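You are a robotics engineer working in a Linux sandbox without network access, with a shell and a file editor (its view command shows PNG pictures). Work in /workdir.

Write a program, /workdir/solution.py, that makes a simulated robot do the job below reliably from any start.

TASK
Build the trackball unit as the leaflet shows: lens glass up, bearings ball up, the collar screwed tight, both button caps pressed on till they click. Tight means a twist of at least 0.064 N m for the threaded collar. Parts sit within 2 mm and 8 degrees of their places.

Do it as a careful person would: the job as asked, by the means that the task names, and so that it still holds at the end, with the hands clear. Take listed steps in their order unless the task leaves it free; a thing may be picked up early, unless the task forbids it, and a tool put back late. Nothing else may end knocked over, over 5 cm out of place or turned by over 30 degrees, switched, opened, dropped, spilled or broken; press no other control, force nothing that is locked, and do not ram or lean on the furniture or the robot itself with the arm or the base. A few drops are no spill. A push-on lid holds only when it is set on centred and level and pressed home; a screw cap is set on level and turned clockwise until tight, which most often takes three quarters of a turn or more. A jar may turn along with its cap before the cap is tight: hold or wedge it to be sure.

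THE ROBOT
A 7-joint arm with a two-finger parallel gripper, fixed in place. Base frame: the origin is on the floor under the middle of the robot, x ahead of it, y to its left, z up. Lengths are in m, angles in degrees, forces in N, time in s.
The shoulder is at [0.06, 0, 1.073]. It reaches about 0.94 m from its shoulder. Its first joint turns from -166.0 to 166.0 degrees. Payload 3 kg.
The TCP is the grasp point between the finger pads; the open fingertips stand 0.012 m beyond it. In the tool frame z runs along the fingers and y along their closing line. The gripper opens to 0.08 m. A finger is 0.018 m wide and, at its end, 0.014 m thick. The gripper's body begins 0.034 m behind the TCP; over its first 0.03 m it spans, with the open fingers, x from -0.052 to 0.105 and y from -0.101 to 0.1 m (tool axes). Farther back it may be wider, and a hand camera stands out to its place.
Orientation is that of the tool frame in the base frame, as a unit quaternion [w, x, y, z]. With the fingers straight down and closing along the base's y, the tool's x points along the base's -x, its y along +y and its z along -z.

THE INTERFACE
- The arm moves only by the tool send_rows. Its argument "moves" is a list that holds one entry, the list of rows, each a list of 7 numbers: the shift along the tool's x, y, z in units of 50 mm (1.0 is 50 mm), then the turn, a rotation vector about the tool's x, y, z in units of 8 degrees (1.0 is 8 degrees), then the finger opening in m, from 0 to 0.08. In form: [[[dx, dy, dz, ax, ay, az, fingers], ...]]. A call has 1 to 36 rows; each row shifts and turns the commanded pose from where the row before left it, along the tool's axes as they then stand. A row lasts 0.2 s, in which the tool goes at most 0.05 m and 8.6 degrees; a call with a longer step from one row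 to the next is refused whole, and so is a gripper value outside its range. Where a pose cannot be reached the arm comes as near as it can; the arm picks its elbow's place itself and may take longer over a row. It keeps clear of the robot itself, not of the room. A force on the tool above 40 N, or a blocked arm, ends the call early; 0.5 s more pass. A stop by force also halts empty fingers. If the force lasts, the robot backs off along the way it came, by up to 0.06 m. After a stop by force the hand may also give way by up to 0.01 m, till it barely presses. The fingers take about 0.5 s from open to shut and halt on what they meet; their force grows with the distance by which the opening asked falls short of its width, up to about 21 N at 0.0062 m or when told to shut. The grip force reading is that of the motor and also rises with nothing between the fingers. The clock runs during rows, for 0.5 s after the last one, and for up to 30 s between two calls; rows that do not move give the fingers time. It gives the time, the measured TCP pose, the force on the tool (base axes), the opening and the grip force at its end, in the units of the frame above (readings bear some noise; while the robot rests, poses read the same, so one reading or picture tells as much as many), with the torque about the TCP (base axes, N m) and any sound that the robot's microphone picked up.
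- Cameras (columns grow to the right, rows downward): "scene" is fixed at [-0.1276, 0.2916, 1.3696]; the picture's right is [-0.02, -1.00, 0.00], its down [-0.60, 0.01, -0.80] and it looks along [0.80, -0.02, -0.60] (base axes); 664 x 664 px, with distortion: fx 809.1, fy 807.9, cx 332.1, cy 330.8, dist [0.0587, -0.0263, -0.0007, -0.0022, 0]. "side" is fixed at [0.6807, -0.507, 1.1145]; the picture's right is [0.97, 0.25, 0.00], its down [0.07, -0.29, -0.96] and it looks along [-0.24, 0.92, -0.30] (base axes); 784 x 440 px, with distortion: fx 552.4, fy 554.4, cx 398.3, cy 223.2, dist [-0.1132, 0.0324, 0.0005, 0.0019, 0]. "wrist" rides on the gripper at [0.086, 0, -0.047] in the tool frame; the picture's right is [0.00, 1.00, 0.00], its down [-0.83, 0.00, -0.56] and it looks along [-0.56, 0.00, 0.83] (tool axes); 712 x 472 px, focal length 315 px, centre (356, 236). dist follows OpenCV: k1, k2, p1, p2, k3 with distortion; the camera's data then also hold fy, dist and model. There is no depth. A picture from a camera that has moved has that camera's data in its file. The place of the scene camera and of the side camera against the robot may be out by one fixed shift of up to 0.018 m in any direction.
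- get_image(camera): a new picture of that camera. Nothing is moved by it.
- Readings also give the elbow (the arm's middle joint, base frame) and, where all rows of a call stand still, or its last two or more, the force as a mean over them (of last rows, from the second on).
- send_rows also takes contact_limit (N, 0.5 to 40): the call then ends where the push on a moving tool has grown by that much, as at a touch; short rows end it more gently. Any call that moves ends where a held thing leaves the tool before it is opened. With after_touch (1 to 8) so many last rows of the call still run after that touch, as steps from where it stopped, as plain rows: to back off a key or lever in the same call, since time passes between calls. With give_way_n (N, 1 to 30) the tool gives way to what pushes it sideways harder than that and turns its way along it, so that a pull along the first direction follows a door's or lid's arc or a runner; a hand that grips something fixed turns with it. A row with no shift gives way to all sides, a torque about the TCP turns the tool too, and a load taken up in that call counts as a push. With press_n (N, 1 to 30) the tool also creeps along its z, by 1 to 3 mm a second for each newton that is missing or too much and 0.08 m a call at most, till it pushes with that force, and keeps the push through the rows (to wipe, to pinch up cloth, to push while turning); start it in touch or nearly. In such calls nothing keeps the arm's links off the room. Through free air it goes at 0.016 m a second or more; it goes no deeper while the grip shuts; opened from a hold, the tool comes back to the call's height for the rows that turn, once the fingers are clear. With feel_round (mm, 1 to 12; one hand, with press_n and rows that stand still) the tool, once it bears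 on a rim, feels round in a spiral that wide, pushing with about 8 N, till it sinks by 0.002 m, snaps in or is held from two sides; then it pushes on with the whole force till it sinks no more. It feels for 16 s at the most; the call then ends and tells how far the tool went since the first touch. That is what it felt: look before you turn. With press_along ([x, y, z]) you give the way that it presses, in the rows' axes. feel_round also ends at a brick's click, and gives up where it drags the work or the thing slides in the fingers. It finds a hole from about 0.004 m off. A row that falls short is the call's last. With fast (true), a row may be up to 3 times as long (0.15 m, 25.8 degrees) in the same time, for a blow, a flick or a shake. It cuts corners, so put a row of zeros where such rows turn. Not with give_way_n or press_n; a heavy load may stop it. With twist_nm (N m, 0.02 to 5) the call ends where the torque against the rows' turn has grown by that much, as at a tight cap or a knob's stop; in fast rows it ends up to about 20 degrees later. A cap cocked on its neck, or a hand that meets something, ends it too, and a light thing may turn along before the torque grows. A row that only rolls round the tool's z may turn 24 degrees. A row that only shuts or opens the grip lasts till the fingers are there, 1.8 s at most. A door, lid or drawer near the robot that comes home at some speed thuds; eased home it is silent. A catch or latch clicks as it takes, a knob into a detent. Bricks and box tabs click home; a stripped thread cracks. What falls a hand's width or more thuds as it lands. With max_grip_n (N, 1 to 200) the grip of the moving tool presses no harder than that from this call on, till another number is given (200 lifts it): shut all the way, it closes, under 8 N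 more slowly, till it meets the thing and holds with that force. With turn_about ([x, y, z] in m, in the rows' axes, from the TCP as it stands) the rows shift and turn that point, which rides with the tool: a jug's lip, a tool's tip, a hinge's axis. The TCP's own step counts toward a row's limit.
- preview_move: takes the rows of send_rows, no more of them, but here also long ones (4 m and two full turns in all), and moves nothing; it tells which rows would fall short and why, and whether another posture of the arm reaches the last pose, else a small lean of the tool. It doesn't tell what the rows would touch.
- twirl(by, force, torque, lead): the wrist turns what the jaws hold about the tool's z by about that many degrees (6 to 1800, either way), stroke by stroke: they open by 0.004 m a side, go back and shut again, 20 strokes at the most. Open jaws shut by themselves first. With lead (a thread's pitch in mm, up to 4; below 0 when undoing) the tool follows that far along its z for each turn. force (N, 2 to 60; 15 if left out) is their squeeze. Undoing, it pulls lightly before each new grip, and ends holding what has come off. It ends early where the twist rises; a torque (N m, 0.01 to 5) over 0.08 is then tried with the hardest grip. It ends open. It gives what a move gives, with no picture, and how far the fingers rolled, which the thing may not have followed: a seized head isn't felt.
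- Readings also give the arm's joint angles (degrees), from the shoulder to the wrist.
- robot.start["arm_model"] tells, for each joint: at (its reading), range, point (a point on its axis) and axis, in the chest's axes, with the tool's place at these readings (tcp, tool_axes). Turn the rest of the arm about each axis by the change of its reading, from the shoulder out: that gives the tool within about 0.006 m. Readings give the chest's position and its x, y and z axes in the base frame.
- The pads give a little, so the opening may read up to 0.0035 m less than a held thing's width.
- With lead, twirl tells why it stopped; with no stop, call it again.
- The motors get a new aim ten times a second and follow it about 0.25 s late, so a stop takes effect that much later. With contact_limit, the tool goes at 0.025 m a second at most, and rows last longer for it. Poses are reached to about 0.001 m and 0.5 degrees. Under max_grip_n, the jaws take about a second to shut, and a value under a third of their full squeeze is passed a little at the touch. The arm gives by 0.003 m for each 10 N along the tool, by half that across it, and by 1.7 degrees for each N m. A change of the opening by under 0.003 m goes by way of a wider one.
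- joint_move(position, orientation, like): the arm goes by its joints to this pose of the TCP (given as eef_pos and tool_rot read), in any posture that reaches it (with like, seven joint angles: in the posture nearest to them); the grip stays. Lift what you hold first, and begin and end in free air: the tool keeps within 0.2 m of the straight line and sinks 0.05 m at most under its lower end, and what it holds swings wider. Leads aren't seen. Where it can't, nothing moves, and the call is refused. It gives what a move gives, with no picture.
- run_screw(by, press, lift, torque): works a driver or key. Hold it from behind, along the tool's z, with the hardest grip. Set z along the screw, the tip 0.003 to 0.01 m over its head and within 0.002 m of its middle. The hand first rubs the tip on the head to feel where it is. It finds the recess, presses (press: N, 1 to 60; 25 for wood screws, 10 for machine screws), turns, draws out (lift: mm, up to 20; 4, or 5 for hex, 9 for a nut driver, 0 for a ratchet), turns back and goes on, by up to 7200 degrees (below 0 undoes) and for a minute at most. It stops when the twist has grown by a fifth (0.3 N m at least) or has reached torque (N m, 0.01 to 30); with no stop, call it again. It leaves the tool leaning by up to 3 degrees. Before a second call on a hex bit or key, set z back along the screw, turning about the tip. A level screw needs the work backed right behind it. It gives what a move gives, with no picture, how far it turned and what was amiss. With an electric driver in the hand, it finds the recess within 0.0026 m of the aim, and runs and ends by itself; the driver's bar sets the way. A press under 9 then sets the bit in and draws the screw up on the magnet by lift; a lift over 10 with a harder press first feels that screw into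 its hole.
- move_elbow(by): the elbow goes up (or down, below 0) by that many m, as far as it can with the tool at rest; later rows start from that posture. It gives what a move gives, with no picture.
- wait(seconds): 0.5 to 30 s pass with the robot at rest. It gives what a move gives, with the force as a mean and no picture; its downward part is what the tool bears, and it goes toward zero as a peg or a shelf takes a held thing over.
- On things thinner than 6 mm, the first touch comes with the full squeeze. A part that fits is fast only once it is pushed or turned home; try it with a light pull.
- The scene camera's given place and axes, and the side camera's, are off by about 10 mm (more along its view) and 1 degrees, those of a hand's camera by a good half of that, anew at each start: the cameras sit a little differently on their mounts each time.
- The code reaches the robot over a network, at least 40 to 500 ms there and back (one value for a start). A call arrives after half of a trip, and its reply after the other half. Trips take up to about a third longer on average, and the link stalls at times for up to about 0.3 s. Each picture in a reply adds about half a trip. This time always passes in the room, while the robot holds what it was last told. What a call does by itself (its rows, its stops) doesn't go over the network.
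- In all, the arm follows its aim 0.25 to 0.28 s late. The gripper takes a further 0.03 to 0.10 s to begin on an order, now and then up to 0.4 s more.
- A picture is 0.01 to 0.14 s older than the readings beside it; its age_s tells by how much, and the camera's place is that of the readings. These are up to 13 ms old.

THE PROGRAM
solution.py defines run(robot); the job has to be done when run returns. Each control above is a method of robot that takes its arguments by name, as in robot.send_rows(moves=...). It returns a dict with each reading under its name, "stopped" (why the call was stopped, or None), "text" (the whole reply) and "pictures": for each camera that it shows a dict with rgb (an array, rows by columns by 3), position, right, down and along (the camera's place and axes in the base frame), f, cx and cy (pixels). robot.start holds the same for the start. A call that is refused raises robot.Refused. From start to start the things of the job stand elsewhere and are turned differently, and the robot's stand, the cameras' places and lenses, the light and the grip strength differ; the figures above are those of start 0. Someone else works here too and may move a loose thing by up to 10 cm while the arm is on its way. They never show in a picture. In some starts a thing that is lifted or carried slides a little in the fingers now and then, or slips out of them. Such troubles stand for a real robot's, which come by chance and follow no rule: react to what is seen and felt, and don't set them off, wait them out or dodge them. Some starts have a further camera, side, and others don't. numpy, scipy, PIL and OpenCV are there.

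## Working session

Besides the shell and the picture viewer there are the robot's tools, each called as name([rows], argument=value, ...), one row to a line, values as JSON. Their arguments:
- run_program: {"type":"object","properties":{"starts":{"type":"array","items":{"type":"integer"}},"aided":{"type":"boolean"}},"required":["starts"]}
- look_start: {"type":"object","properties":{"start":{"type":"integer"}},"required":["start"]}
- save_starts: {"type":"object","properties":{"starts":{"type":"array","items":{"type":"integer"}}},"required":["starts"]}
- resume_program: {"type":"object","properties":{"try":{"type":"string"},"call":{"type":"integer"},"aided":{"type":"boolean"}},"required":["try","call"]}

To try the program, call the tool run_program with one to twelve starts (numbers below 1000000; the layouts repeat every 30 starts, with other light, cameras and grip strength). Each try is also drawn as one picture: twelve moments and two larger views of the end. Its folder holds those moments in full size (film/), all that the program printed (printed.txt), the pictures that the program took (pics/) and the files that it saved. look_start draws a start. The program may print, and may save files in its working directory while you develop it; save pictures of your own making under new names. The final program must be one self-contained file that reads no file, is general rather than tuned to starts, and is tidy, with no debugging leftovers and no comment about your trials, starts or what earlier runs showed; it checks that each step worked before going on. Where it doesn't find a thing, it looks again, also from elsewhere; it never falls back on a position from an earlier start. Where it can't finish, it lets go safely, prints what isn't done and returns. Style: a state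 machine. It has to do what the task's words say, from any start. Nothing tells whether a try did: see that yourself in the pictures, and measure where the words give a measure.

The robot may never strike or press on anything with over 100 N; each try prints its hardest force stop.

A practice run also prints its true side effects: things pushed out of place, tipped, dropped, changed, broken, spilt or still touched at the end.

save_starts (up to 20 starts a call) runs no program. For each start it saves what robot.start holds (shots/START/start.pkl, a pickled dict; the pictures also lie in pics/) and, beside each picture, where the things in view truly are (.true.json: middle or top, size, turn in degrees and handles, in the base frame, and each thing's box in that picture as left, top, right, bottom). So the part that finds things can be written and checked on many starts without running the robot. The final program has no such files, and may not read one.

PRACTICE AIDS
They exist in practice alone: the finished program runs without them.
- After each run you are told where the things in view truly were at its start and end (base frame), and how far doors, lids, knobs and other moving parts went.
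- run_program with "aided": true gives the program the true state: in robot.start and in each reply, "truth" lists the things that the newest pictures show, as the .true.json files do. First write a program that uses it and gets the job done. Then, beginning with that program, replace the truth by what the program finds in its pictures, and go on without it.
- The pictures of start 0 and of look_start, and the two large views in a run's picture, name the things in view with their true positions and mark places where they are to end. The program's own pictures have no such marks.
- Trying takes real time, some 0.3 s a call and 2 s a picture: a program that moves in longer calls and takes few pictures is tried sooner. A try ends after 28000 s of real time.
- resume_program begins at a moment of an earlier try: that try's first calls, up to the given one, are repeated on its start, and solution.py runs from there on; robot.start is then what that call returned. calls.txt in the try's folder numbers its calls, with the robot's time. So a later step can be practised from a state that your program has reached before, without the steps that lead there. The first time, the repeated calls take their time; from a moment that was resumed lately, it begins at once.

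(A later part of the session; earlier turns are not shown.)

```bash
cd /workdir && ls && wc -l src/* && cat mk.py && nproc
```

```text
mk.py
pics
runs
shots
solution.py
src
start0
tmp
  108 src/00_head.py
  183 src/05_shapes.py
  103 src/10_arm.py
  151 src/20_view.py
  127 src/25_fit.py
  254 src/30_find.py
  202 src/40_world.py
  199 src/50_plan.py
  133 src/60_hand.py
  375 src/70_task.py
   22 src/dev_survey.py
   75 src/dev_tail.py
 1932 total
"""mk.py [final | RUN CALL]: assembles solution.py"""
import glob,sys,re,pickle,base64
src='\n'.join(open(f).read().rstrip('\n')+'\n\n' for f in sorted(glob.glob('/workdir/src/[0-9]*.py'))).rstrip('\n')+'\n'
if sys.argv[1:]==['final']: src=re.sub(r'(?m)^ *self\.note\(.*\n','',src)
else:
    body=src[src.index('class Builder'):]
    states=sorted(set(re.findall(r'self\.(\w+)(?![\w(.\[])',body)+['find_work','give_up'])&set(re.findall(r'    def (\w+)\(self\):',body))-{'step','sunk_by'})
    tail=open('/workdir/src/dev_tail.py').read(); res='None'; c0=0
    if sys.argv[1:]:
        ns={}; exec(src+'\nCALL0=0\n'+tail,ns)
        L=pickle.load(open(glob.glob(f'/workdir/runs/{sys.argv[1]}*/log.pkl')[0],'rb')); c0=int(sys.argv[2])
        st=ns['_loads'](L['snaps'][c0]); st['world'].top_view=ns['_loads'](L['top'])
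        if sys.argv[3:]: st['_state']=sys.argv[3]
        tv=st['world'].top_view
        if tv is not None:
            for k,v in tv.__dict__.items(): setattr(tv,k,v.astype('float32'))
        pickle.dump(ns['_dumps'](st),open('/workdir/tmp/resume.pkl','wb'))
        import zlib
        res=f"base64.b64encode(__import__('zlib').decompress(base64.b64decode({base64.b64encode(zlib.compress(ns['_dumps'](st)))!r})))"
    src+=tail+f'STATES={states!r}\nCALL0={c0}\nRESUME={res}\n'
open('/workdir/solution.py','w').write(src); compile(src,'solution.py','exec'); print(len(src))
2
```

```bash
cd /workdir && cat src/70_task.py
```

```text
# ---------------------------------------------------------------- the state machine

SEATED = freedoms([(0.4, 0, 0), (0, 0.4, 0), (0, 0, 3)], 2 * np.eye(3))
NEARBY = box(np.arange(-2, 2.01, 0.1), np.arange(-1.5, 1.51, 0.1), (0,))   # in the tool's axes
PATIENCE = 8   # setbacks borne in one step


def likeliest(expected, misses):
    """The place near the expected pose at which a part is likeliest to go in, given where it did not."""
    places = expected.p + NEARBY @ expected.R.T
    odds = np.exp(-(NEARBY[:, 0] / 0.8) ** 2 - (NEARBY[:, 1] / 0.55) ** 2)
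    for miss in misses:
        odds *= 1 - 0.8 * np.exp(-(flat(places - miss) / 0.45) ** 2)
    return places[odds.argmax()]


def is_home(part, goal):
    off = part.within(goal.p, goal.R)
    return part.score > 0.35 and flat(off.p) < 1.6 and -2.5 < off.p[2] < 1.4 and off.tilt < 6 and abs(off.yaw) < 7


class Builder(Hand):
    """Each state is a method that returns the next state."""

    def __init__(self, robot):
        super().__init__(robot)
        self.heading = work_heading(robot.start["pictures"]["scene"])
        self.overview = []
        self.target = None      # the loose part that is due
        self.place = None       # the tool pose planned for putting it in
        self.last_seen = None   # where that part was last
        self.setbacks = 0

    @property
    def step(self):
        return STEPS[len(self.world.fitted)]

    def run(self, state):
        while state and self.setbacks <= PATIENCE:
            try:
                state = state()
            except (Trouble, self.robot.Refused) as trouble:
                print(f"{state.__name__}: {trouble}")
                self.setbacks += 1
                state = self.recover
        if state:
            self.give_up()

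    # -------- getting to know the table

    def find_work(self):
        """Looks about with the hand camera if the fixed one does not show the parts."""
        self.arm.rise_to(NOMINAL_TABLE + 300)
        for turn in (0, 45, -45, 90, -90):
            if self.heading is None:
                self.arm.glide(Pose(around_robot(480, turn, 1050), turn, -6), rest=2)
                self.heading = work_heading(self.robot.get_image(camera="wrist")["pictures"]["wrist"])
        if self.heading is None:
            raise Trouble("the parts are not in sight")
        return self.survey

    def survey(self):
        """Looks over the table from all sides and enters what stands there."""
        heading, world, self.heading = self.heading, self.world, None
        poses = [*[Pose(around_robot(510, heading + turn, 1000), heading + turn, -6) for turn in (-25, 0, 25)],
                 Pose(around_robot(560, heading + 20, 910), heading + 110, 30),
                 *[Pose(around_robot(610, heading + turn, 905), heading + turn + 180, 48) for turn in (20, 0, -20)],
                 Pose(around_robot(560, heading - 20, 910), heading - 110, 30)]
        views = self.overview = []
        for pose in poses:
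            self.arm.glide(pose, rest=2)
            views.append(self.picture())
        self.optics.table_colour = commonest_colour(views[3:])
        leaflet = find_leaflet(views, calibrate_on_features(views, self.optics.mount), world.table)
        if not leaflet:
            raise Trouble("the leaflet is not in sight")
        hidden = leaflet.bodies
        top = TopView(views, around_robot(680, azimuth(leaflet.p), 0), world.table + 12, hidden)
        feet = [foot.moved(turn=rot_z(half)) for foot in top.rectangles(FOOT, world.table) for half in (0, 180)]
        foot = best_fit(views, feet, hidden_by=hidden, reaches=(6, 4, 3, 2))
        tray = best_fit(views, top.rectangles(TRAY, world.table), hidden_by=hidden + foot.bodies, reaches=(6, 4, 3, 2))
        self.note("found", leaflet.score, foot.score, tray.score)
        if foot.score < 0.25:
            raise Trouble("the foot is not in sight")
        world.leaflet, world.top_view, world.foot, world.tray, self.heading = leaflet, top, foot, tray, heading
        world.update(views)
        for board in world.parts(BOARD):
            if board.bottom > world.table + BOARD_STAND - 2:
                world.stand = Thing(STAND, board.p - UP * STAND.height)
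        return self.calibrate

    def calibrate(self):
        """Measures the foot from close by, and with it the table's height and the camera's seat."""
        world = self.world
        views = self.inspect(world.foot.middle, (0, 90, 180, 270), 160)
        feet = [self.refit(views, world.foot.moved(turn=rot_z(half)), UPRIGHT, (8, 5, 3, 2)) for half in (0, 180)]
        foot = max(feet, key=lambda foot: foot.score)
        self.note("feet", feet[0].score, feet[1].score)
        if foot.score < 0.5:
            world.foot = None
            raise Trouble("the foot is not where it was")
        world.foot = foot
        foot, *loose = calibrate_on_edges(views + self.overview, [foot, *world.loose], world.hiding)
        rise = foot.p[2] - world.table
        world.foot, world.table = foot, foot.p[2]
        world.loose = [new.moved(UP * (old.p[2] + rise - new.p[2])) for old, new in zip(world.loose, loose)]
        return self.place_foot

    def place_foot(self):
        """Slides the bare foot a little if the hand cannot do every step where it stands."""
        if self.world.fitted or foot_suits(self.world):
            return self.find_part
        transfer = plan_foot_shift(self.world, 9) or plan_foot_shift(self.world, 5)
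        if not transfer:
            return self.find_part
        self.take(transfer)
        turned = self.arm.aim.turned(transfer.release.yaw - transfer.grasp.yaw, transfer.grasp.p)
        self.arm.glide(turned.shifted(transfer.release.p - transfer.grasp.p), shift=4, turn=2.5)
        self.world.foot = settled(self.let_go(), self.world.table)
        self.setbacks += 1
        return self.examine_foot

    # -------- one step of the leaflet

    def find_part(self):
        """Measures the part that is due from close by."""
        world, kind = self.world, self.step.kind
        if not world.parts(kind):
            return self.search
        thing = min(world.parts(kind), key=lambda thing: (thing.tilt > 10, flat(thing.p - world.foot.p)))
        self.last_seen = thing.middle
        views = self.inspect(thing.middle, (0, 90, 180) if thing.tilt > 10 else (0, 90), 130 + 2 * kind.half.max())
        seen = [new for new in world.update(views) if new.kind is kind and flat(new.middle - thing.middle) < 25]
        if not seen:
            self.world = world.without(thing)
            seen = self.world.enter_tumbled(views, kind)
        if not seen:
            self.setbacks += 1
            return self.find_part
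        self.target = seen[0]
        return self.pick

    def pick(self):
        """Takes the part; if it cannot go straight to its place, puts it on a better spot first."""
        thing = self.target
        transfer = plan_mounting(self.world, self.step, thing)
        if transfer:
            self.place = transfer.release
            self.take(transfer)
            return self.insert
        transfer = plan_move(self.world, self.step, thing)
        if not transfer:
            raise Trouble(f"the {thing.kind.name} cannot be gripped where it is")
        self.take(transfer)
        self.set_down(transfer.release)
        self.setbacks += 1
        return self.find_part

    def insert(self):
        """Brings the held part over its place, measures both, and lowers it."""
        arm, step, world = self.arm, self.step, self.world
        hover = 38 if step.kind in CAPS else 6
        self.last_seen = step.goal(world.foot).middle
        self.travel(self.pose_for(step.goal(world.foot, step.entry + hover), self.place.yaw))
        for _ in range(4):
            view = self.picture()
            if not self.check_load(view):
                raise Trouble(f"the {step.kind.name} is askew in the fingers")
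            guide = self.refit([view], world.mounted[1] if step.kind in (*SMALL, BALL) else world.foot, SLIGHTLY)
            if guide.score < 0.3:
                raise Trouble("the foot is not where it was")
            goal = step.goal(replace(guide, p=np.array([*guide.p[:2], world.table])), step.entry)
            if self.press_on(goal) if step.kind in CAPS else self.peck(goal):
                return self.tighten if step.kind is COLLAR else self.release
            arm.rise_to(arm.p[2] + self.sunk_by() + hover)
        raise Trouble(f"the {step.kind.name} does not go in")

    def sunk_by(self):
        """How far the held part is below the height at which it meets its guide."""
        return self.world.table + self.step.entry - self.held.p[2]

    def peck(self, goal):
        """Dips the held part lightly at its place, again and again, until it goes in; returns whether it did."""
        arm, misses = self.arm, []
        for _ in range(6):
            entry = self.pose_for(goal, self.place.yaw)
            arm.settle(replace(entry, p=likeliest(entry, misses) + 0.3 * UP), within=0.5)
            went_in = self.ease_down(entry)
            self.note("peck", went_in, (arm.p - entry.p) @ entry.R, arm.force @ entry.R)
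            if went_in:
                return True
            if goal.kind in SMALL:
                # The picture gave the part's line of sight; the touch tells where on that line it is.
                sight = self.load.p - CAMERA_PLACE
                self.load = self.load.moved(-self.sunk_by() * sight / sight[2])
            misses.append(arm.p)
            arm.glide(arm.aim.at_height(arm.p[2] + max(self.sunk_by(), 0) + 3))
        return False

    def ease_down(self, entry):
        """Lowers the held part in steps too short to push it hard; returns whether it got in."""
        arm, small, depth = self.arm, self.step.kind in SMALL, self.step.entry - self.step.release
        while self.sunk_by() < min(depth - 0.5, 5):
            self.note("   down", (arm.p - entry.p) @ entry.R, arm.force @ entry.R)
            delicate = small and self.sunk_by() < 3
            if arm.force[2] > (1.4 if delicate else 4):
                return not delicate and self.sunk_by() > depth - 1.5
            arm.glide(arm.aim.shifted(-UP * min(1.3 if small else 1.7, depth - self.sunk_by() + 0.3)), rest=3)
        if depth > 5:
            arm.lower(arm.p[2] + self.sunk_by() - depth - (self.step.kind is not BOARD), limit=4)
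        return self.sunk_by() > depth - 1.5

    def press_on(self, goal):
        """Sets the held cap on its switch and presses it home; returns whether it clicked."""
        arm, entry = self.arm, self.pose_for(goal, self.place.yaw)
        arm.clicked = False
        arm.settle(entry.shifted(UP), within=0.35)
        arm.lower(entry.p[2] - self.step.entry + self.step.home - 1, limit=4)
        self.note("lowered", self.sunk_by(), (arm.p - entry.p) @ entry.R)
        if not arm.clicked:
            arm.send([[0] * 7] * 2, press_n=15, feel_round=2)
            arm.aim_here()
        self.note("press", arm.clicked, self.sunk_by(), (arm.p - entry.p) @ entry.R, arm.reply["stopped"])
        return arm.clicked

    def tighten(self):
        """Screws the collar down stroke by stroke."""
        arm, world = self.arm, self.world
        grasp = Pose(world.foot.at(UP * 51), 0)
        yaws = azimuth(grasp.p) + np.arange(-100, 195, 6.0)
        others = replace(world, foot=None, fitted=[])
        spans = ndimage.label([others.clearance(replace(grasp, yaw=yaw), 64) > 5 for yaw in yaws])[0]
        if not spans.any():
            raise Trouble("there is no room to turn the collar")
        yaws = yaws[spans == np.bincount(spans)[1:].argmax() + 1]
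        if not self.load:
            self.travel(replace(grasp, yaw=yaws[-1]), 64)
        self.load = None
        for _ in range(int(1800 / max(np.ptp(yaws), 60)) + 1):
            arm.grip(64)
            arm.roll(arm.aim.yaw - yaws[-1], pace=22)
            arm.settle(replace(grasp, yaw=yaws[-1]), within=0.5)
            arm.grip(0, SQUEEZE[COLLAR])
            stopped = arm.roll(np.ptp(yaws), pace=12, press_n=3, twist_nm=0.07)
            self.note("stroke", np.ptp(yaws), arm.aim.yaw - yaws[0], arm.p[2] - grasp.p[2], arm.width, stopped)
            if stopped and self.twists_tight(arm.aim.yaw - yaws[0]):
                self.load = self.step.goal(world.foot).within(arm.p, arm.axes)
                return self.release
        raise Trouble("the collar does not get tight")

    def twists_tight(self, room):
        """Turns on in small steps, as far as there is room; returns whether the collar got tight."""
        twists = []
        while sum(twists[-2:]) < 2 * 0.14 and len(twists) < min(room, 45) / 1.5:
            self.arm.send([[0, 0, 0, 0, 0, 1.5 / 8, 0]])
            twists.append(self.arm.twist)
        self.arm.aim_here()
        self.note("twists", twists)
        return sum(twists[-2:]) >= 2 * 0.14 or len(twists) > 20 and np.mean(twists[-10:]) > 0.095

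    def measure(self, views, step):
        """A step's part as the pictures show it at, or a little over, its place."""
        guesses = [step.goal(self.world.foot, step.home + high) for high in (0, 2.5, 5.5, 9)]
        if step.kind in SMALL:
            guesses = [replace(guess, sunk=guess.top - (1.5 if step.kind is LENS else 7)) for guess in guesses]
        seen = max((self.refit(views, guess, SEATED, (4, 3, 2, 2)) for guess in guesses), key=lambda part: part.score)
        self.note("seen", seen.within(guesses[0].p, guesses[0].R).p, seen.tilt, wrap(seen.yaw - guesses[0].yaw), seen.score)
        return replace(seen, sunk=-np.inf)

    def release(self):
        """Lets the part go and looks whether it sits in its place."""
        world, step = self.world, self.step
        self.let_go()
        view = self.picture()
        turns = (0, -7, -15, -25) if step.kind is COLLAR else (0,)
        foot = best_fit([view], [world.foot.moved(turn=rot_z(turn)) for turn in turns], ways=SLIGHTLY,
                        hidden_by=world.hiding(view, world.foot) + step.goal(world.foot).bodies)
        self.note("foot", foot.p - world.foot.p, wrap(foot.yaw - world.foot.yaw), foot.score)
        if foot.score > 0.4:
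            world.foot = foot
        if not is_home(self.measure([view], step), step.goal(world.foot)):
            raise Trouble(f"the {step.kind.name} is not seen to sit right")
        return self.next_step

    def next_step(self):
        self.world.fitted.append(self.step.goal(Thing(FOOT, np.zeros(3))))
        self.setbacks, self.arm.clicked = 0, False
        return self.find_part if len(self.world.fitted) < len(STEPS) else self.finish

    def finish(self):
        with suppress(Trouble, self.robot.Refused):
            self.arm.rise_to(self.world.table + 160)
        print("The trackball unit is built.")

    # -------- when something has gone wrong

    def recover(self):
        """Frees the hand, then sees how things stand."""
        arm = self.arm
        arm.aim_here()
        if self.load and self.load.kind is not FOOT:
            if arm.width > 3:
                return self.put_aside
            self.last_seen = np.array([*arm.p[:2], self.world.table + 10])
        self.load = None
        arm.grip(arm.opening or arm.width + 8)
        return self.examine_foot if self.world.foot and self.heading is not None else self.find_work

    def put_aside(self):
        """Sets the held part down on a free spot."""
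        arm, world = self.arm, self.world
        for spot, turn in itertools.product(world.free_spots(arm.p)[:60:6], (0, 45, -45, 90, -90)):
            pose = Pose(np.zeros(3), azimuth(spot) + turn, arm.aim.pitch)
            part = self.load.carried(pose.p, pose.R)
            pose = pose.shifted([*(spot - part.middle)[:2], spot[2] - min(part.bottom, (FINGER @ pose.R[2]).min())])
            if world.clearance(pose.shifted(UP), arm.width + 10) > 3:
                self.set_down(pose)
                return self.examine_foot
        raise Trouble("there is no free spot")

    def examine_foot(self):
        """Measures the foot anew, and looks whether the part that is due is on it."""
        world, step = self.world, self.step
        views = self.inspect(world.foot.middle, (0, 90, 180), 170, pitch=0)
        foot = self.refit(views, world.foot, reaches=(8, 5, 3, 2))
        self.note("foot", foot.p - world.foot.p, wrap(foot.yaw - world.foot.yaw), foot.score)
        if foot.score < 0.5:
            world.foot = None
            raise Trouble("the foot is not where it was")
        world.foot = foot
        world.update(views)
        if not world.missing(step.kind):
            return self.place_foot
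        part = self.measure(views, step)
        if part.score < 0.45:
            return self.find_part if world.enter_tumbled(views, step.kind) else self.search
        if step.kind is COLLAR:
            return self.tighten
        if is_home(part, step.goal(foot)) and (self.arm.clicked or step.kind not in CAPS):
            return self.next_step
        self.target = part
        world.loose.append(part)
        return self.pick

    def search(self):
        """Looks for the part that is due: where it was last, then all over the table."""
        world, kind = self.world, self.step.kind
        centre = world.foot.p if self.last_seen is None else self.last_seen
        spots = [around_robot(radius, self.heading + turn, world.table)
                 for turn in (0, 22, -22, 44, -44) for radius in (480, 640, 800)]
        for spot in [centre, *sorted(spots, key=lambda spot: flat(spot - centre))]:
            views = self.inspect(spot, (0, 120), 260)
            world.update(views)
            if not world.missing(kind) or world.enter_tumbled(views, kind):
                break
        if not world.parts(kind):
            raise Trouble(f"the {kind.name} is not to be found")
        return self.find_part

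    def give_up(self):
        """Puts down what the hand holds, lifts it clear, and tells what is not done."""
        with suppress(Trouble, self.robot.Refused):
            if self.load and self.load.kind is not FOOT and self.arm.width > 3:
                self.arm.aim_here()
                self.put_aside()
        with suppress(Trouble, self.robot.Refused):
            self.arm.aim_here()
            self.arm.grip(self.arm.width + 8)
            self.arm.rise_to(self.world.table + 160)
        print("Not fitted:", ", ".join(step.kind.name for step in STEPS[len(self.world.fitted):]))


def run(robot):
    builder = Builder(robot)
    builder.run(builder.find_work)
```

```bash
cd /workdir && cat src/00_head.py src/05_shapes.py src/10_arm.py
```

```text
"""Builds the trackball unit that the leaflet shows.

Lengths are in millimetres and angles in degrees; only class Arm and class View talk in metres.
"""
import itertools
from contextlib import suppress
from dataclasses import dataclass, field, replace
from functools import cached_property, partial

import cv2
import numpy as np
from scipy import ndimage
from scipy.optimize import least_squares
from scipy.spatial.transform import Rotation

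UP = np.array([0.0, 0.0, 1.0])
SHOULDER = np.array([60.0, 0.0, 1073.0])
NOMINAL_TABLE = 740.0


class Trouble(Exception):
    """A step did not work; the state machine looks again and decides what to do."""


# ---------------------------------------------------------------- geometry

def rot_z(angle):
    c, s = np.cos(np.radians(angle)), np.sin(np.radians(angle))
    return np.array([[c, -s, 0], [s, c, 0], [0, 0, 1]])


def rot_y(angle):
    c, s = np.cos(np.radians(angle)), np.sin(np.radians(angle))
    return np.array([[c, 0, s], [0, 1, 0], [-s, 0, c]])


def polar(radius, angle, z=0.0):
    return rot_z(angle) @ [radius, 0, z]


def bearing_of(vector):
    return np.degrees(np.arctan2(vector[1], vector[0]))


def azimuth(point):
    return bearing_of(point - SHOULDER)


def around_robot(radius, angle, z):
    return SHOULDER * [1, 1, 0] + polar(radius, angle, z)


def wrap(angle, low=-180.0, period=360.0):
    return (angle - low) % period + low


def flat(vector):
    """Horizontal length."""
    return np.hypot(vector[..., 0], vector[..., 1])


@dataclass(frozen=True)
class Pose:
    """A tool pose: fingers down, turned by yaw, the camera's side lifted by pitch."""
    p: np.ndarray
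    yaw: float
    pitch: float = 0.0

    @property
    def R(self):
        return rot_z(self.yaw) @ np.diag([-1.0, 1.0, -1.0]) @ rot_y(self.pitch)

    def shifted(self, by):
        return replace(self, p=self.p + by)

    def at_height(self, z):
        return replace(self, p=np.array([self.p[0], self.p[1], z]))

    def turned(self, angle, pivot):
        return Pose(pivot + rot_z(angle) @ (self.p - pivot), self.yaw + angle, self.pitch)

    def unwound(self):
        """The same pose with its yaw in the range that the last joint covers."""
        ahead = azimuth(self.p)
        return replace(self, yaw=ahead + wrap(self.yaw - ahead, -135))

    def towards(self, other, share):
        return Pose(self.p + share * (other.p - self.p), self.yaw + share * (other.yaw - self.yaw),
                    self.pitch + share * (other.pitch - self.pitch))

    def steps_to(self, other, shift, turn):
        count = max(np.linalg.norm(other.p - self.p) / shift,
                    np.hypot(other.yaw - self.yaw, other.pitch - self.pitch) / turn, 1)
        count = int(np.ceil(count - 1e-6))
        return [self.towards(other, (i + 1) / count) for i in range(count)]

    def spare_reach(self):
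        """How much farther the arm could stretch; negative where the pose is out of reach."""
        if not -108 <= self.yaw - azimuth(self.p) <= 198:
            return -100.0
        along = self.R[:, 2]
        flange = self.p - 207 * along
        outward = flange - SHOULDER
        outward -= along * (outward @ along)
        wrist = flange - 88 * outward / np.linalg.norm(outward)
        return 719 - np.linalg.norm(wrist - SHOULDER)


# ---------------------------------------------------------------- shapes

def circle(radius, z, at=(0, 0), count=36):
    angles = np.arange(count) * 2 * np.pi / count
    return np.c_[at[0] + radius * np.cos(angles), at[1] + radius * np.sin(angles), np.full(count, z)]


def lathe(*profile, at=(0, 0)):
    """Points of a body of revolution with these (radius, z) rings."""
    return np.vstack([circle(radius, z, at) for radius, z in profile])


def sphere(radius, z):
    return lathe(*[(radius * np.cos(a), z + radius * np.sin(a)) for a in np.radians(np.arange(-85, 90, 10))])


def slab(half_x, half_y, corner, *profile):
    """Points of a rounded rectangle with these (inset, z) rings."""
    rings = []
    for inset, z in profile:
        arc = circle(corner - inset, z)
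        rings.append(arc + np.sign(arc.round(6)) * [half_x - corner, half_y - corner, 0])
    return np.vstack(rings)


def box(x, y, z):
    return np.array(list(itertools.product(x, y, z)), float)


def finger_bodies(opening):
    """Convex pieces of the two fingers in the tool frame."""
    inner = opening / 2
    tip = box((-9, 9), (inner - 1, inner + 14.5), (12, -8))
    shank = np.vstack([box((-9, 9), (inner + 3, inner + 16), (10,)),
                       box((-10.5, 10.5), (inner + 9, inner + 27), (-40,))])
    return [piece * [1, side, 1] for piece in (tip, shank) for side in (1, -1)]


# Edge contrasts: weights on red, green and blue by which the inside exceeds the outside.
BRIGHT = np.array([0.3, 0.6, 0.1])
DARK = -BRIGHT
WARM = np.array([1.0, 0.0, -1.0])
BRASS = np.array([0.4, 0.0, -1.0])
RED = np.array([0.3, -0.9, -0.1])
COLD = np.array([-0.7, -0.3, 0.0])


@dataclass(eq=False)
class Kind:
    """A sort of thing, with its origin in the middle of its underside."""
    name: str
    bodies: list            # convex pieces that it is made of
    outline: list           # (convex piece, contrast) pairs whose edges show: the body, then marks on top
    colour: object = None   # test on (level, redness, blueness)
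    count: int = 1
    knob: tuple = None      # height and radius of a mirror ball on it, which shows no steady edge

    @cached_property
    def points(self):
        return np.vstack(self.bodies)

    @cached_property
    def height(self):
        return self.points[:, 2].max()

    @cached_property
    def half(self):
        return self.points[:, :2].max(0)

    @cached_property
    def prisms(self):
        """Its pieces as upright prisms with round corners: (middle, half size, corner radius)."""
        prisms = []
        for body in self.bodies:
            middle, half = (body.max(0) + body.min(0)) / 2, np.ptp(body, axis=0) / 2
            corner = (half[:2].sum() - abs(body - middle)[:, :2].sum(1).max()) / (2 - np.sqrt(2))
            prisms.append((middle, half, min(corner, *half[:2])))
        return prisms


def simple_kind(name, body, contrast, colour, marks=(), count=1):
    return Kind(name, [body], [(body, contrast), *marks], colour, count)


PINS = [polar(17.5, angle) for angle in (30, 150)]
POCKETS = [polar(13, angle) for angle in (90, 210, 330)]
SWITCHES = [polar(47, angle) for angle in (0, 180)]
PLATE_TOP, BOSS_TOP, PIN_TOP, TRAY_FLOOR, BOARD_STAND = 16.0, 24.0, 35.0, 4.0, 13.0

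PLATE = slab(64, 38, 16, (0.5, 1), (0, 3), (0, 14), (1.5, PLATE_TOP))
HOUSINGS = [box((-3.83, 3.83), (-9.83, 9.83), (PLATE_TOP, 22.2)) + at for at in SWITCHES]
PLUNGERS = [box((-1.47, 1.47), (-6.97, -3.03), (22.5, 23.0)) + at for at in SWITCHES]
BOSS = lathe((23, PLATE_TOP), (23, BOSS_TOP))
FOOT = Kind("foot", [PLATE, *HOUSINGS, BOSS, *[lathe((2, BOSS_TOP), (2, PIN_TOP), at=at) for at in PINS]],
            [(PLATE, DARK), *[(body, DARK) for body in HOUSINGS], *[(body, BRIGHT) for body in PLUNGERS]])
TRAY = Kind("tray", [slab(90, 75, 7, (0, 1), (0, 13))], [(slab(90, 75, 7, (1.5, 12.5)), BRIGHT)])
STAND = Kind("board stand", [lathe((16, 0), (16, BOARD_STAND - TRAY_FLOOR))], [])
LEAFLET_LEAN = np.tan(np.radians(30))
LEAFLET_FACE = np.array([[x, y, z] for x in (-210, 210) for y, z in ((2, 3.5), (150, 260))], float)
LEAFLET = Kind("leaflet", [np.vstack([LEAFLET_FACE, box((-210, 210), (-1, 196), (0,))])], [(LEAFLET_FACE, BRIGHT)])

BOARD = simple_kind("board", lathe((22, 0), (22, 1.6)), COLD,
                    lambda level, red, blue: (blue > 0.3) & (red < -0.1),
                    [(circle(3.3, 1.6, at), WARM) for at in PINS])
CARRIER = simple_kind("carrier", lathe((22, 0), (22, 14)), WARM,
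                      lambda level, red, blue: (abs(blue + 0.2) < 0.1) & (abs(red - 0.09) < 0.08) & (level > 0.4),
                      [(circle(6.11, 14), DARK), *[(circle(5.11, 14, at), DARK) for at in POCKETS],
                       *[(circle(2.18, 14, at), DARK) for at in PINS]])
LENS = simple_kind("lens", lathe((5.7, 0), (5.9, 1), (5.9, 13)), DARK,
                   lambda level, red, blue: (level < 0.36) | ((red < -0.15) & (red > -0.5) & (blue < 0.25)),
                   [(circle(4.27, 13), BRIGHT)])
BEARING = Kind("bearing", [np.vstack([lathe((5, 0), (5, 11.5)), sphere(3, 13)])],
               [(lathe((4.65, 0), (4.97, 0.4), (4.97, 10.6), (3.35, 12.05)), BRASS), (circle(2.86, 12.1), -WARM)],
               lambda level, red, blue: (blue < -0.27) & (abs(red - 0.18) < 0.17), count=3, knob=(13, 3.5))
BALL = Kind("ball", [sphere(17, 17)], [(sphere(16.7, 17), RED)], lambda level, red, blue: (red > 0.6) & (blue > -0.25))
COLLAR = simple_kind("collar", lathe((27, 0), (27.1, 30), (26.3, 36), (23.9, 44), (19.4, 52)), COLD,
                     lambda level, red, blue: (red < -0.45) & (blue < 0.27))
CAP_BODY = slab(9.85, 19.8, 4.1, (0, 0), (0, 10.5), (0.4, 11.4), (1.3, 11.85))
ORANGE_CAP = simple_kind("orange cap", CAP_BODY, WARM, lambda level, red, blue: (red > 0.4) & (blue < -0.3))
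WHITE_CAP = simple_kind("white cap", CAP_BODY, 4 * WARM + 0.3 * BRIGHT,
                        lambda level, red, blue: (level > 1.15) & (abs(blue + 0.055) < 0.045) & (abs(red - 0.04) < 0.04),
                        [(slab(9.85, 19.8, 4.1, (0.3, 11.2)), BRIGHT)])
PARTS = (BOARD, COLLAR, BALL, CARRIER, ORANGE_CAP, WHITE_CAP, BEARING, LENS)
CAPS, SMALL, KEYED = (ORANGE_CAP, WHITE_CAP), (LENS, BEARING), (BOARD, CARRIER, ORANGE_CAP, WHITE_CAP)


@dataclass(eq=False)
class Thing:
    kind: Kind
    p: np.ndarray
    R: np.ndarray = field(default_factory=lambda: np.eye(3))
    score: float = 0.0
    sunk: float = -np.inf   # level below which it is out of sight

    @property
    def yaw(self):
        return bearing_of(self.R[:, 0])

    @property
    def tilt(self):
        return np.degrees(np.arccos(np.clip(self.R[2, 2], -1, 1)))

    @property
    def middle(self):
        return self.at(UP * self.kind.height / 2)

    @property
    def bottom(self):
        return self.at(self.kind.points)[:, 2].min()

    @property
    def top(self):
        return self.at(self.kind.points)[:, 2].max()

    @property
    def bodies(self):
        return [self.at(body) for body in self.kind.bodies]

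    def at(self, local):
        return local @ self.R.T + self.p

    def local(self, points):
        return (points - self.p) @ self.R

    def within(self, origin, axes):
        """This thing as seen from a frame."""
        return replace(self, p=(self.p - origin) @ axes, R=axes.T @ self.R)

    def carried(self, origin, axes):
        """The reverse of within."""
        return replace(self, p=origin + axes @ self.p, R=axes @ self.R)

    def moved(self, shift=0.0, turn=np.eye(3)):
        """Shifted, and turned about its middle."""
        return replace(self, p=self.middle + shift + turn @ (self.p - self.middle), R=turn @ self.R)


def resting(kind, xy, floor, R):
    """A thing with its middle over xy that rests on this level."""
    thing = Thing(kind, np.zeros(3), R)
    return thing.moved(np.array([*(xy[:2] - thing.middle[:2]), floor - thing.bottom]))


# ---------------------------------------------------------------- the arm

class Arm:
    """Sends rows and keeps track of the pose that the arm was last told to take."""

    def __init__(self, robot):
        self.robot = robot
        self.reply = robot.start
        self.opening = 80.0
        self.squeeze = 200
        self.clicked = False
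        self.aim = self.measured()
        self.aim_axes = self.axes

    @property
    def p(self):
        return 1000 * np.array(self.reply["eef_pos"])

    @property
    def axes(self):
        w, x, y, z = self.reply["tool_rot"]
        return Rotation.from_quat([x, y, z, w]).as_matrix()

    @property
    def width(self):
        return 1000 * self.reply["grip_width"]

    @property
    def force(self):
        return np.array(self.reply.get("mean force", self.reply["wrist_force"]))

    @property
    def twist(self):
        """The torque against a clockwise turn, in N m."""
        return self.reply["wrist_torque"][2]

    def measured(self):
        axes = self.axes
        yaw = bearing_of(axes[:, 1]) - 90
        return Pose(self.p, yaw, np.degrees(np.arctan2(axes[2, 0], -axes[2, 2]))).unwound()

    def send(self, rows, **options):
        """Runs the rows; returns why they were stopped, or None."""
        for first in range(0, len(rows), 36):
            batch = [[float(value) for value in row] for row in rows[first:first + 36]]
            self.reply = self.robot.send_rows(moves=[batch], max_grip_n=self.squeeze, **options)
            self.clicked |= any(word in str(self.reply.get("heard")) for word in ("snap", "click"))
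            if self.reply["stopped"]:
                return self.reply["stopped"]
        return None

    def move(self, *poses, shift=40, turn=8, rest=0, **options):
        """Goes through the poses in straight lines; returns why it was stopped, or None."""
        rows = []
        for goal in poses:
            for pose in self.aim.steps_to(goal, shift, turn):
                step = self.aim_axes.T @ (pose.p - self.aim.p) / 50
                twist = Rotation.from_matrix(self.aim_axes.T @ pose.R).as_rotvec(degrees=True) / 8
                rows.append([*step, *twist, self.opening / 1000])
                self.aim, self.aim_axes = pose, pose.R
        stopped = self.send(rows + [[0] * 6 + [self.opening / 1000]] * rest, **options)
        if stopped:
            self.aim_here()
        return stopped

    def glide(self, *poses, **options):
        """A move that should meet nothing."""
        stopped = self.move(*poses, **options)
        if stopped:
            raise Trouble(stopped)

    def roll(self, angle, pace, **options):
        """Turns about the tool's own axis, clockwise as seen from above; returns why it was stopped, or None."""
        count = int(np.ceil(abs(angle) / pace))
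        stopped = self.send([[0, 0, 0, 0, 0, angle / count / 8, self.opening / 1000]] * count, **options) if count else None
        self.aim_here()
        return stopped

    def aim_here(self):
        self.aim, self.aim_axes = self.measured(), self.axes

    def settle(self, goal, within):
        """Comes down onto a pose, and again with the miss allowed for, until it is hit closely."""
        miss = np.zeros(3)
        for _ in range(5):
            self.glide(goal.shifted(2.5 * UP - miss), goal.shifted(-miss), rest=2)
            if flat(self.p - goal.p) < within:
                return
            miss += 0.7 * (self.p - goal.p)

    def lower(self, z, limit):
        """Goes straight down to z, or until it touches something; returns whether it touched."""
        return bool(self.move(self.aim.shifted(UP * (z - self.p[2])), shift=2.5, contact_limit=limit))

    def rise_to(self, z):
        self.glide(self.aim.shifted(UP * max(0, z - self.p[2])), shift=8, rest=2)

    def grip(self, opening, squeeze=None):
        self.opening = float(np.clip(opening, 0, 80))
        self.squeeze = squeeze or self.squeeze
        self.send([[0] * 6 + [self.opening / 1000]])
```

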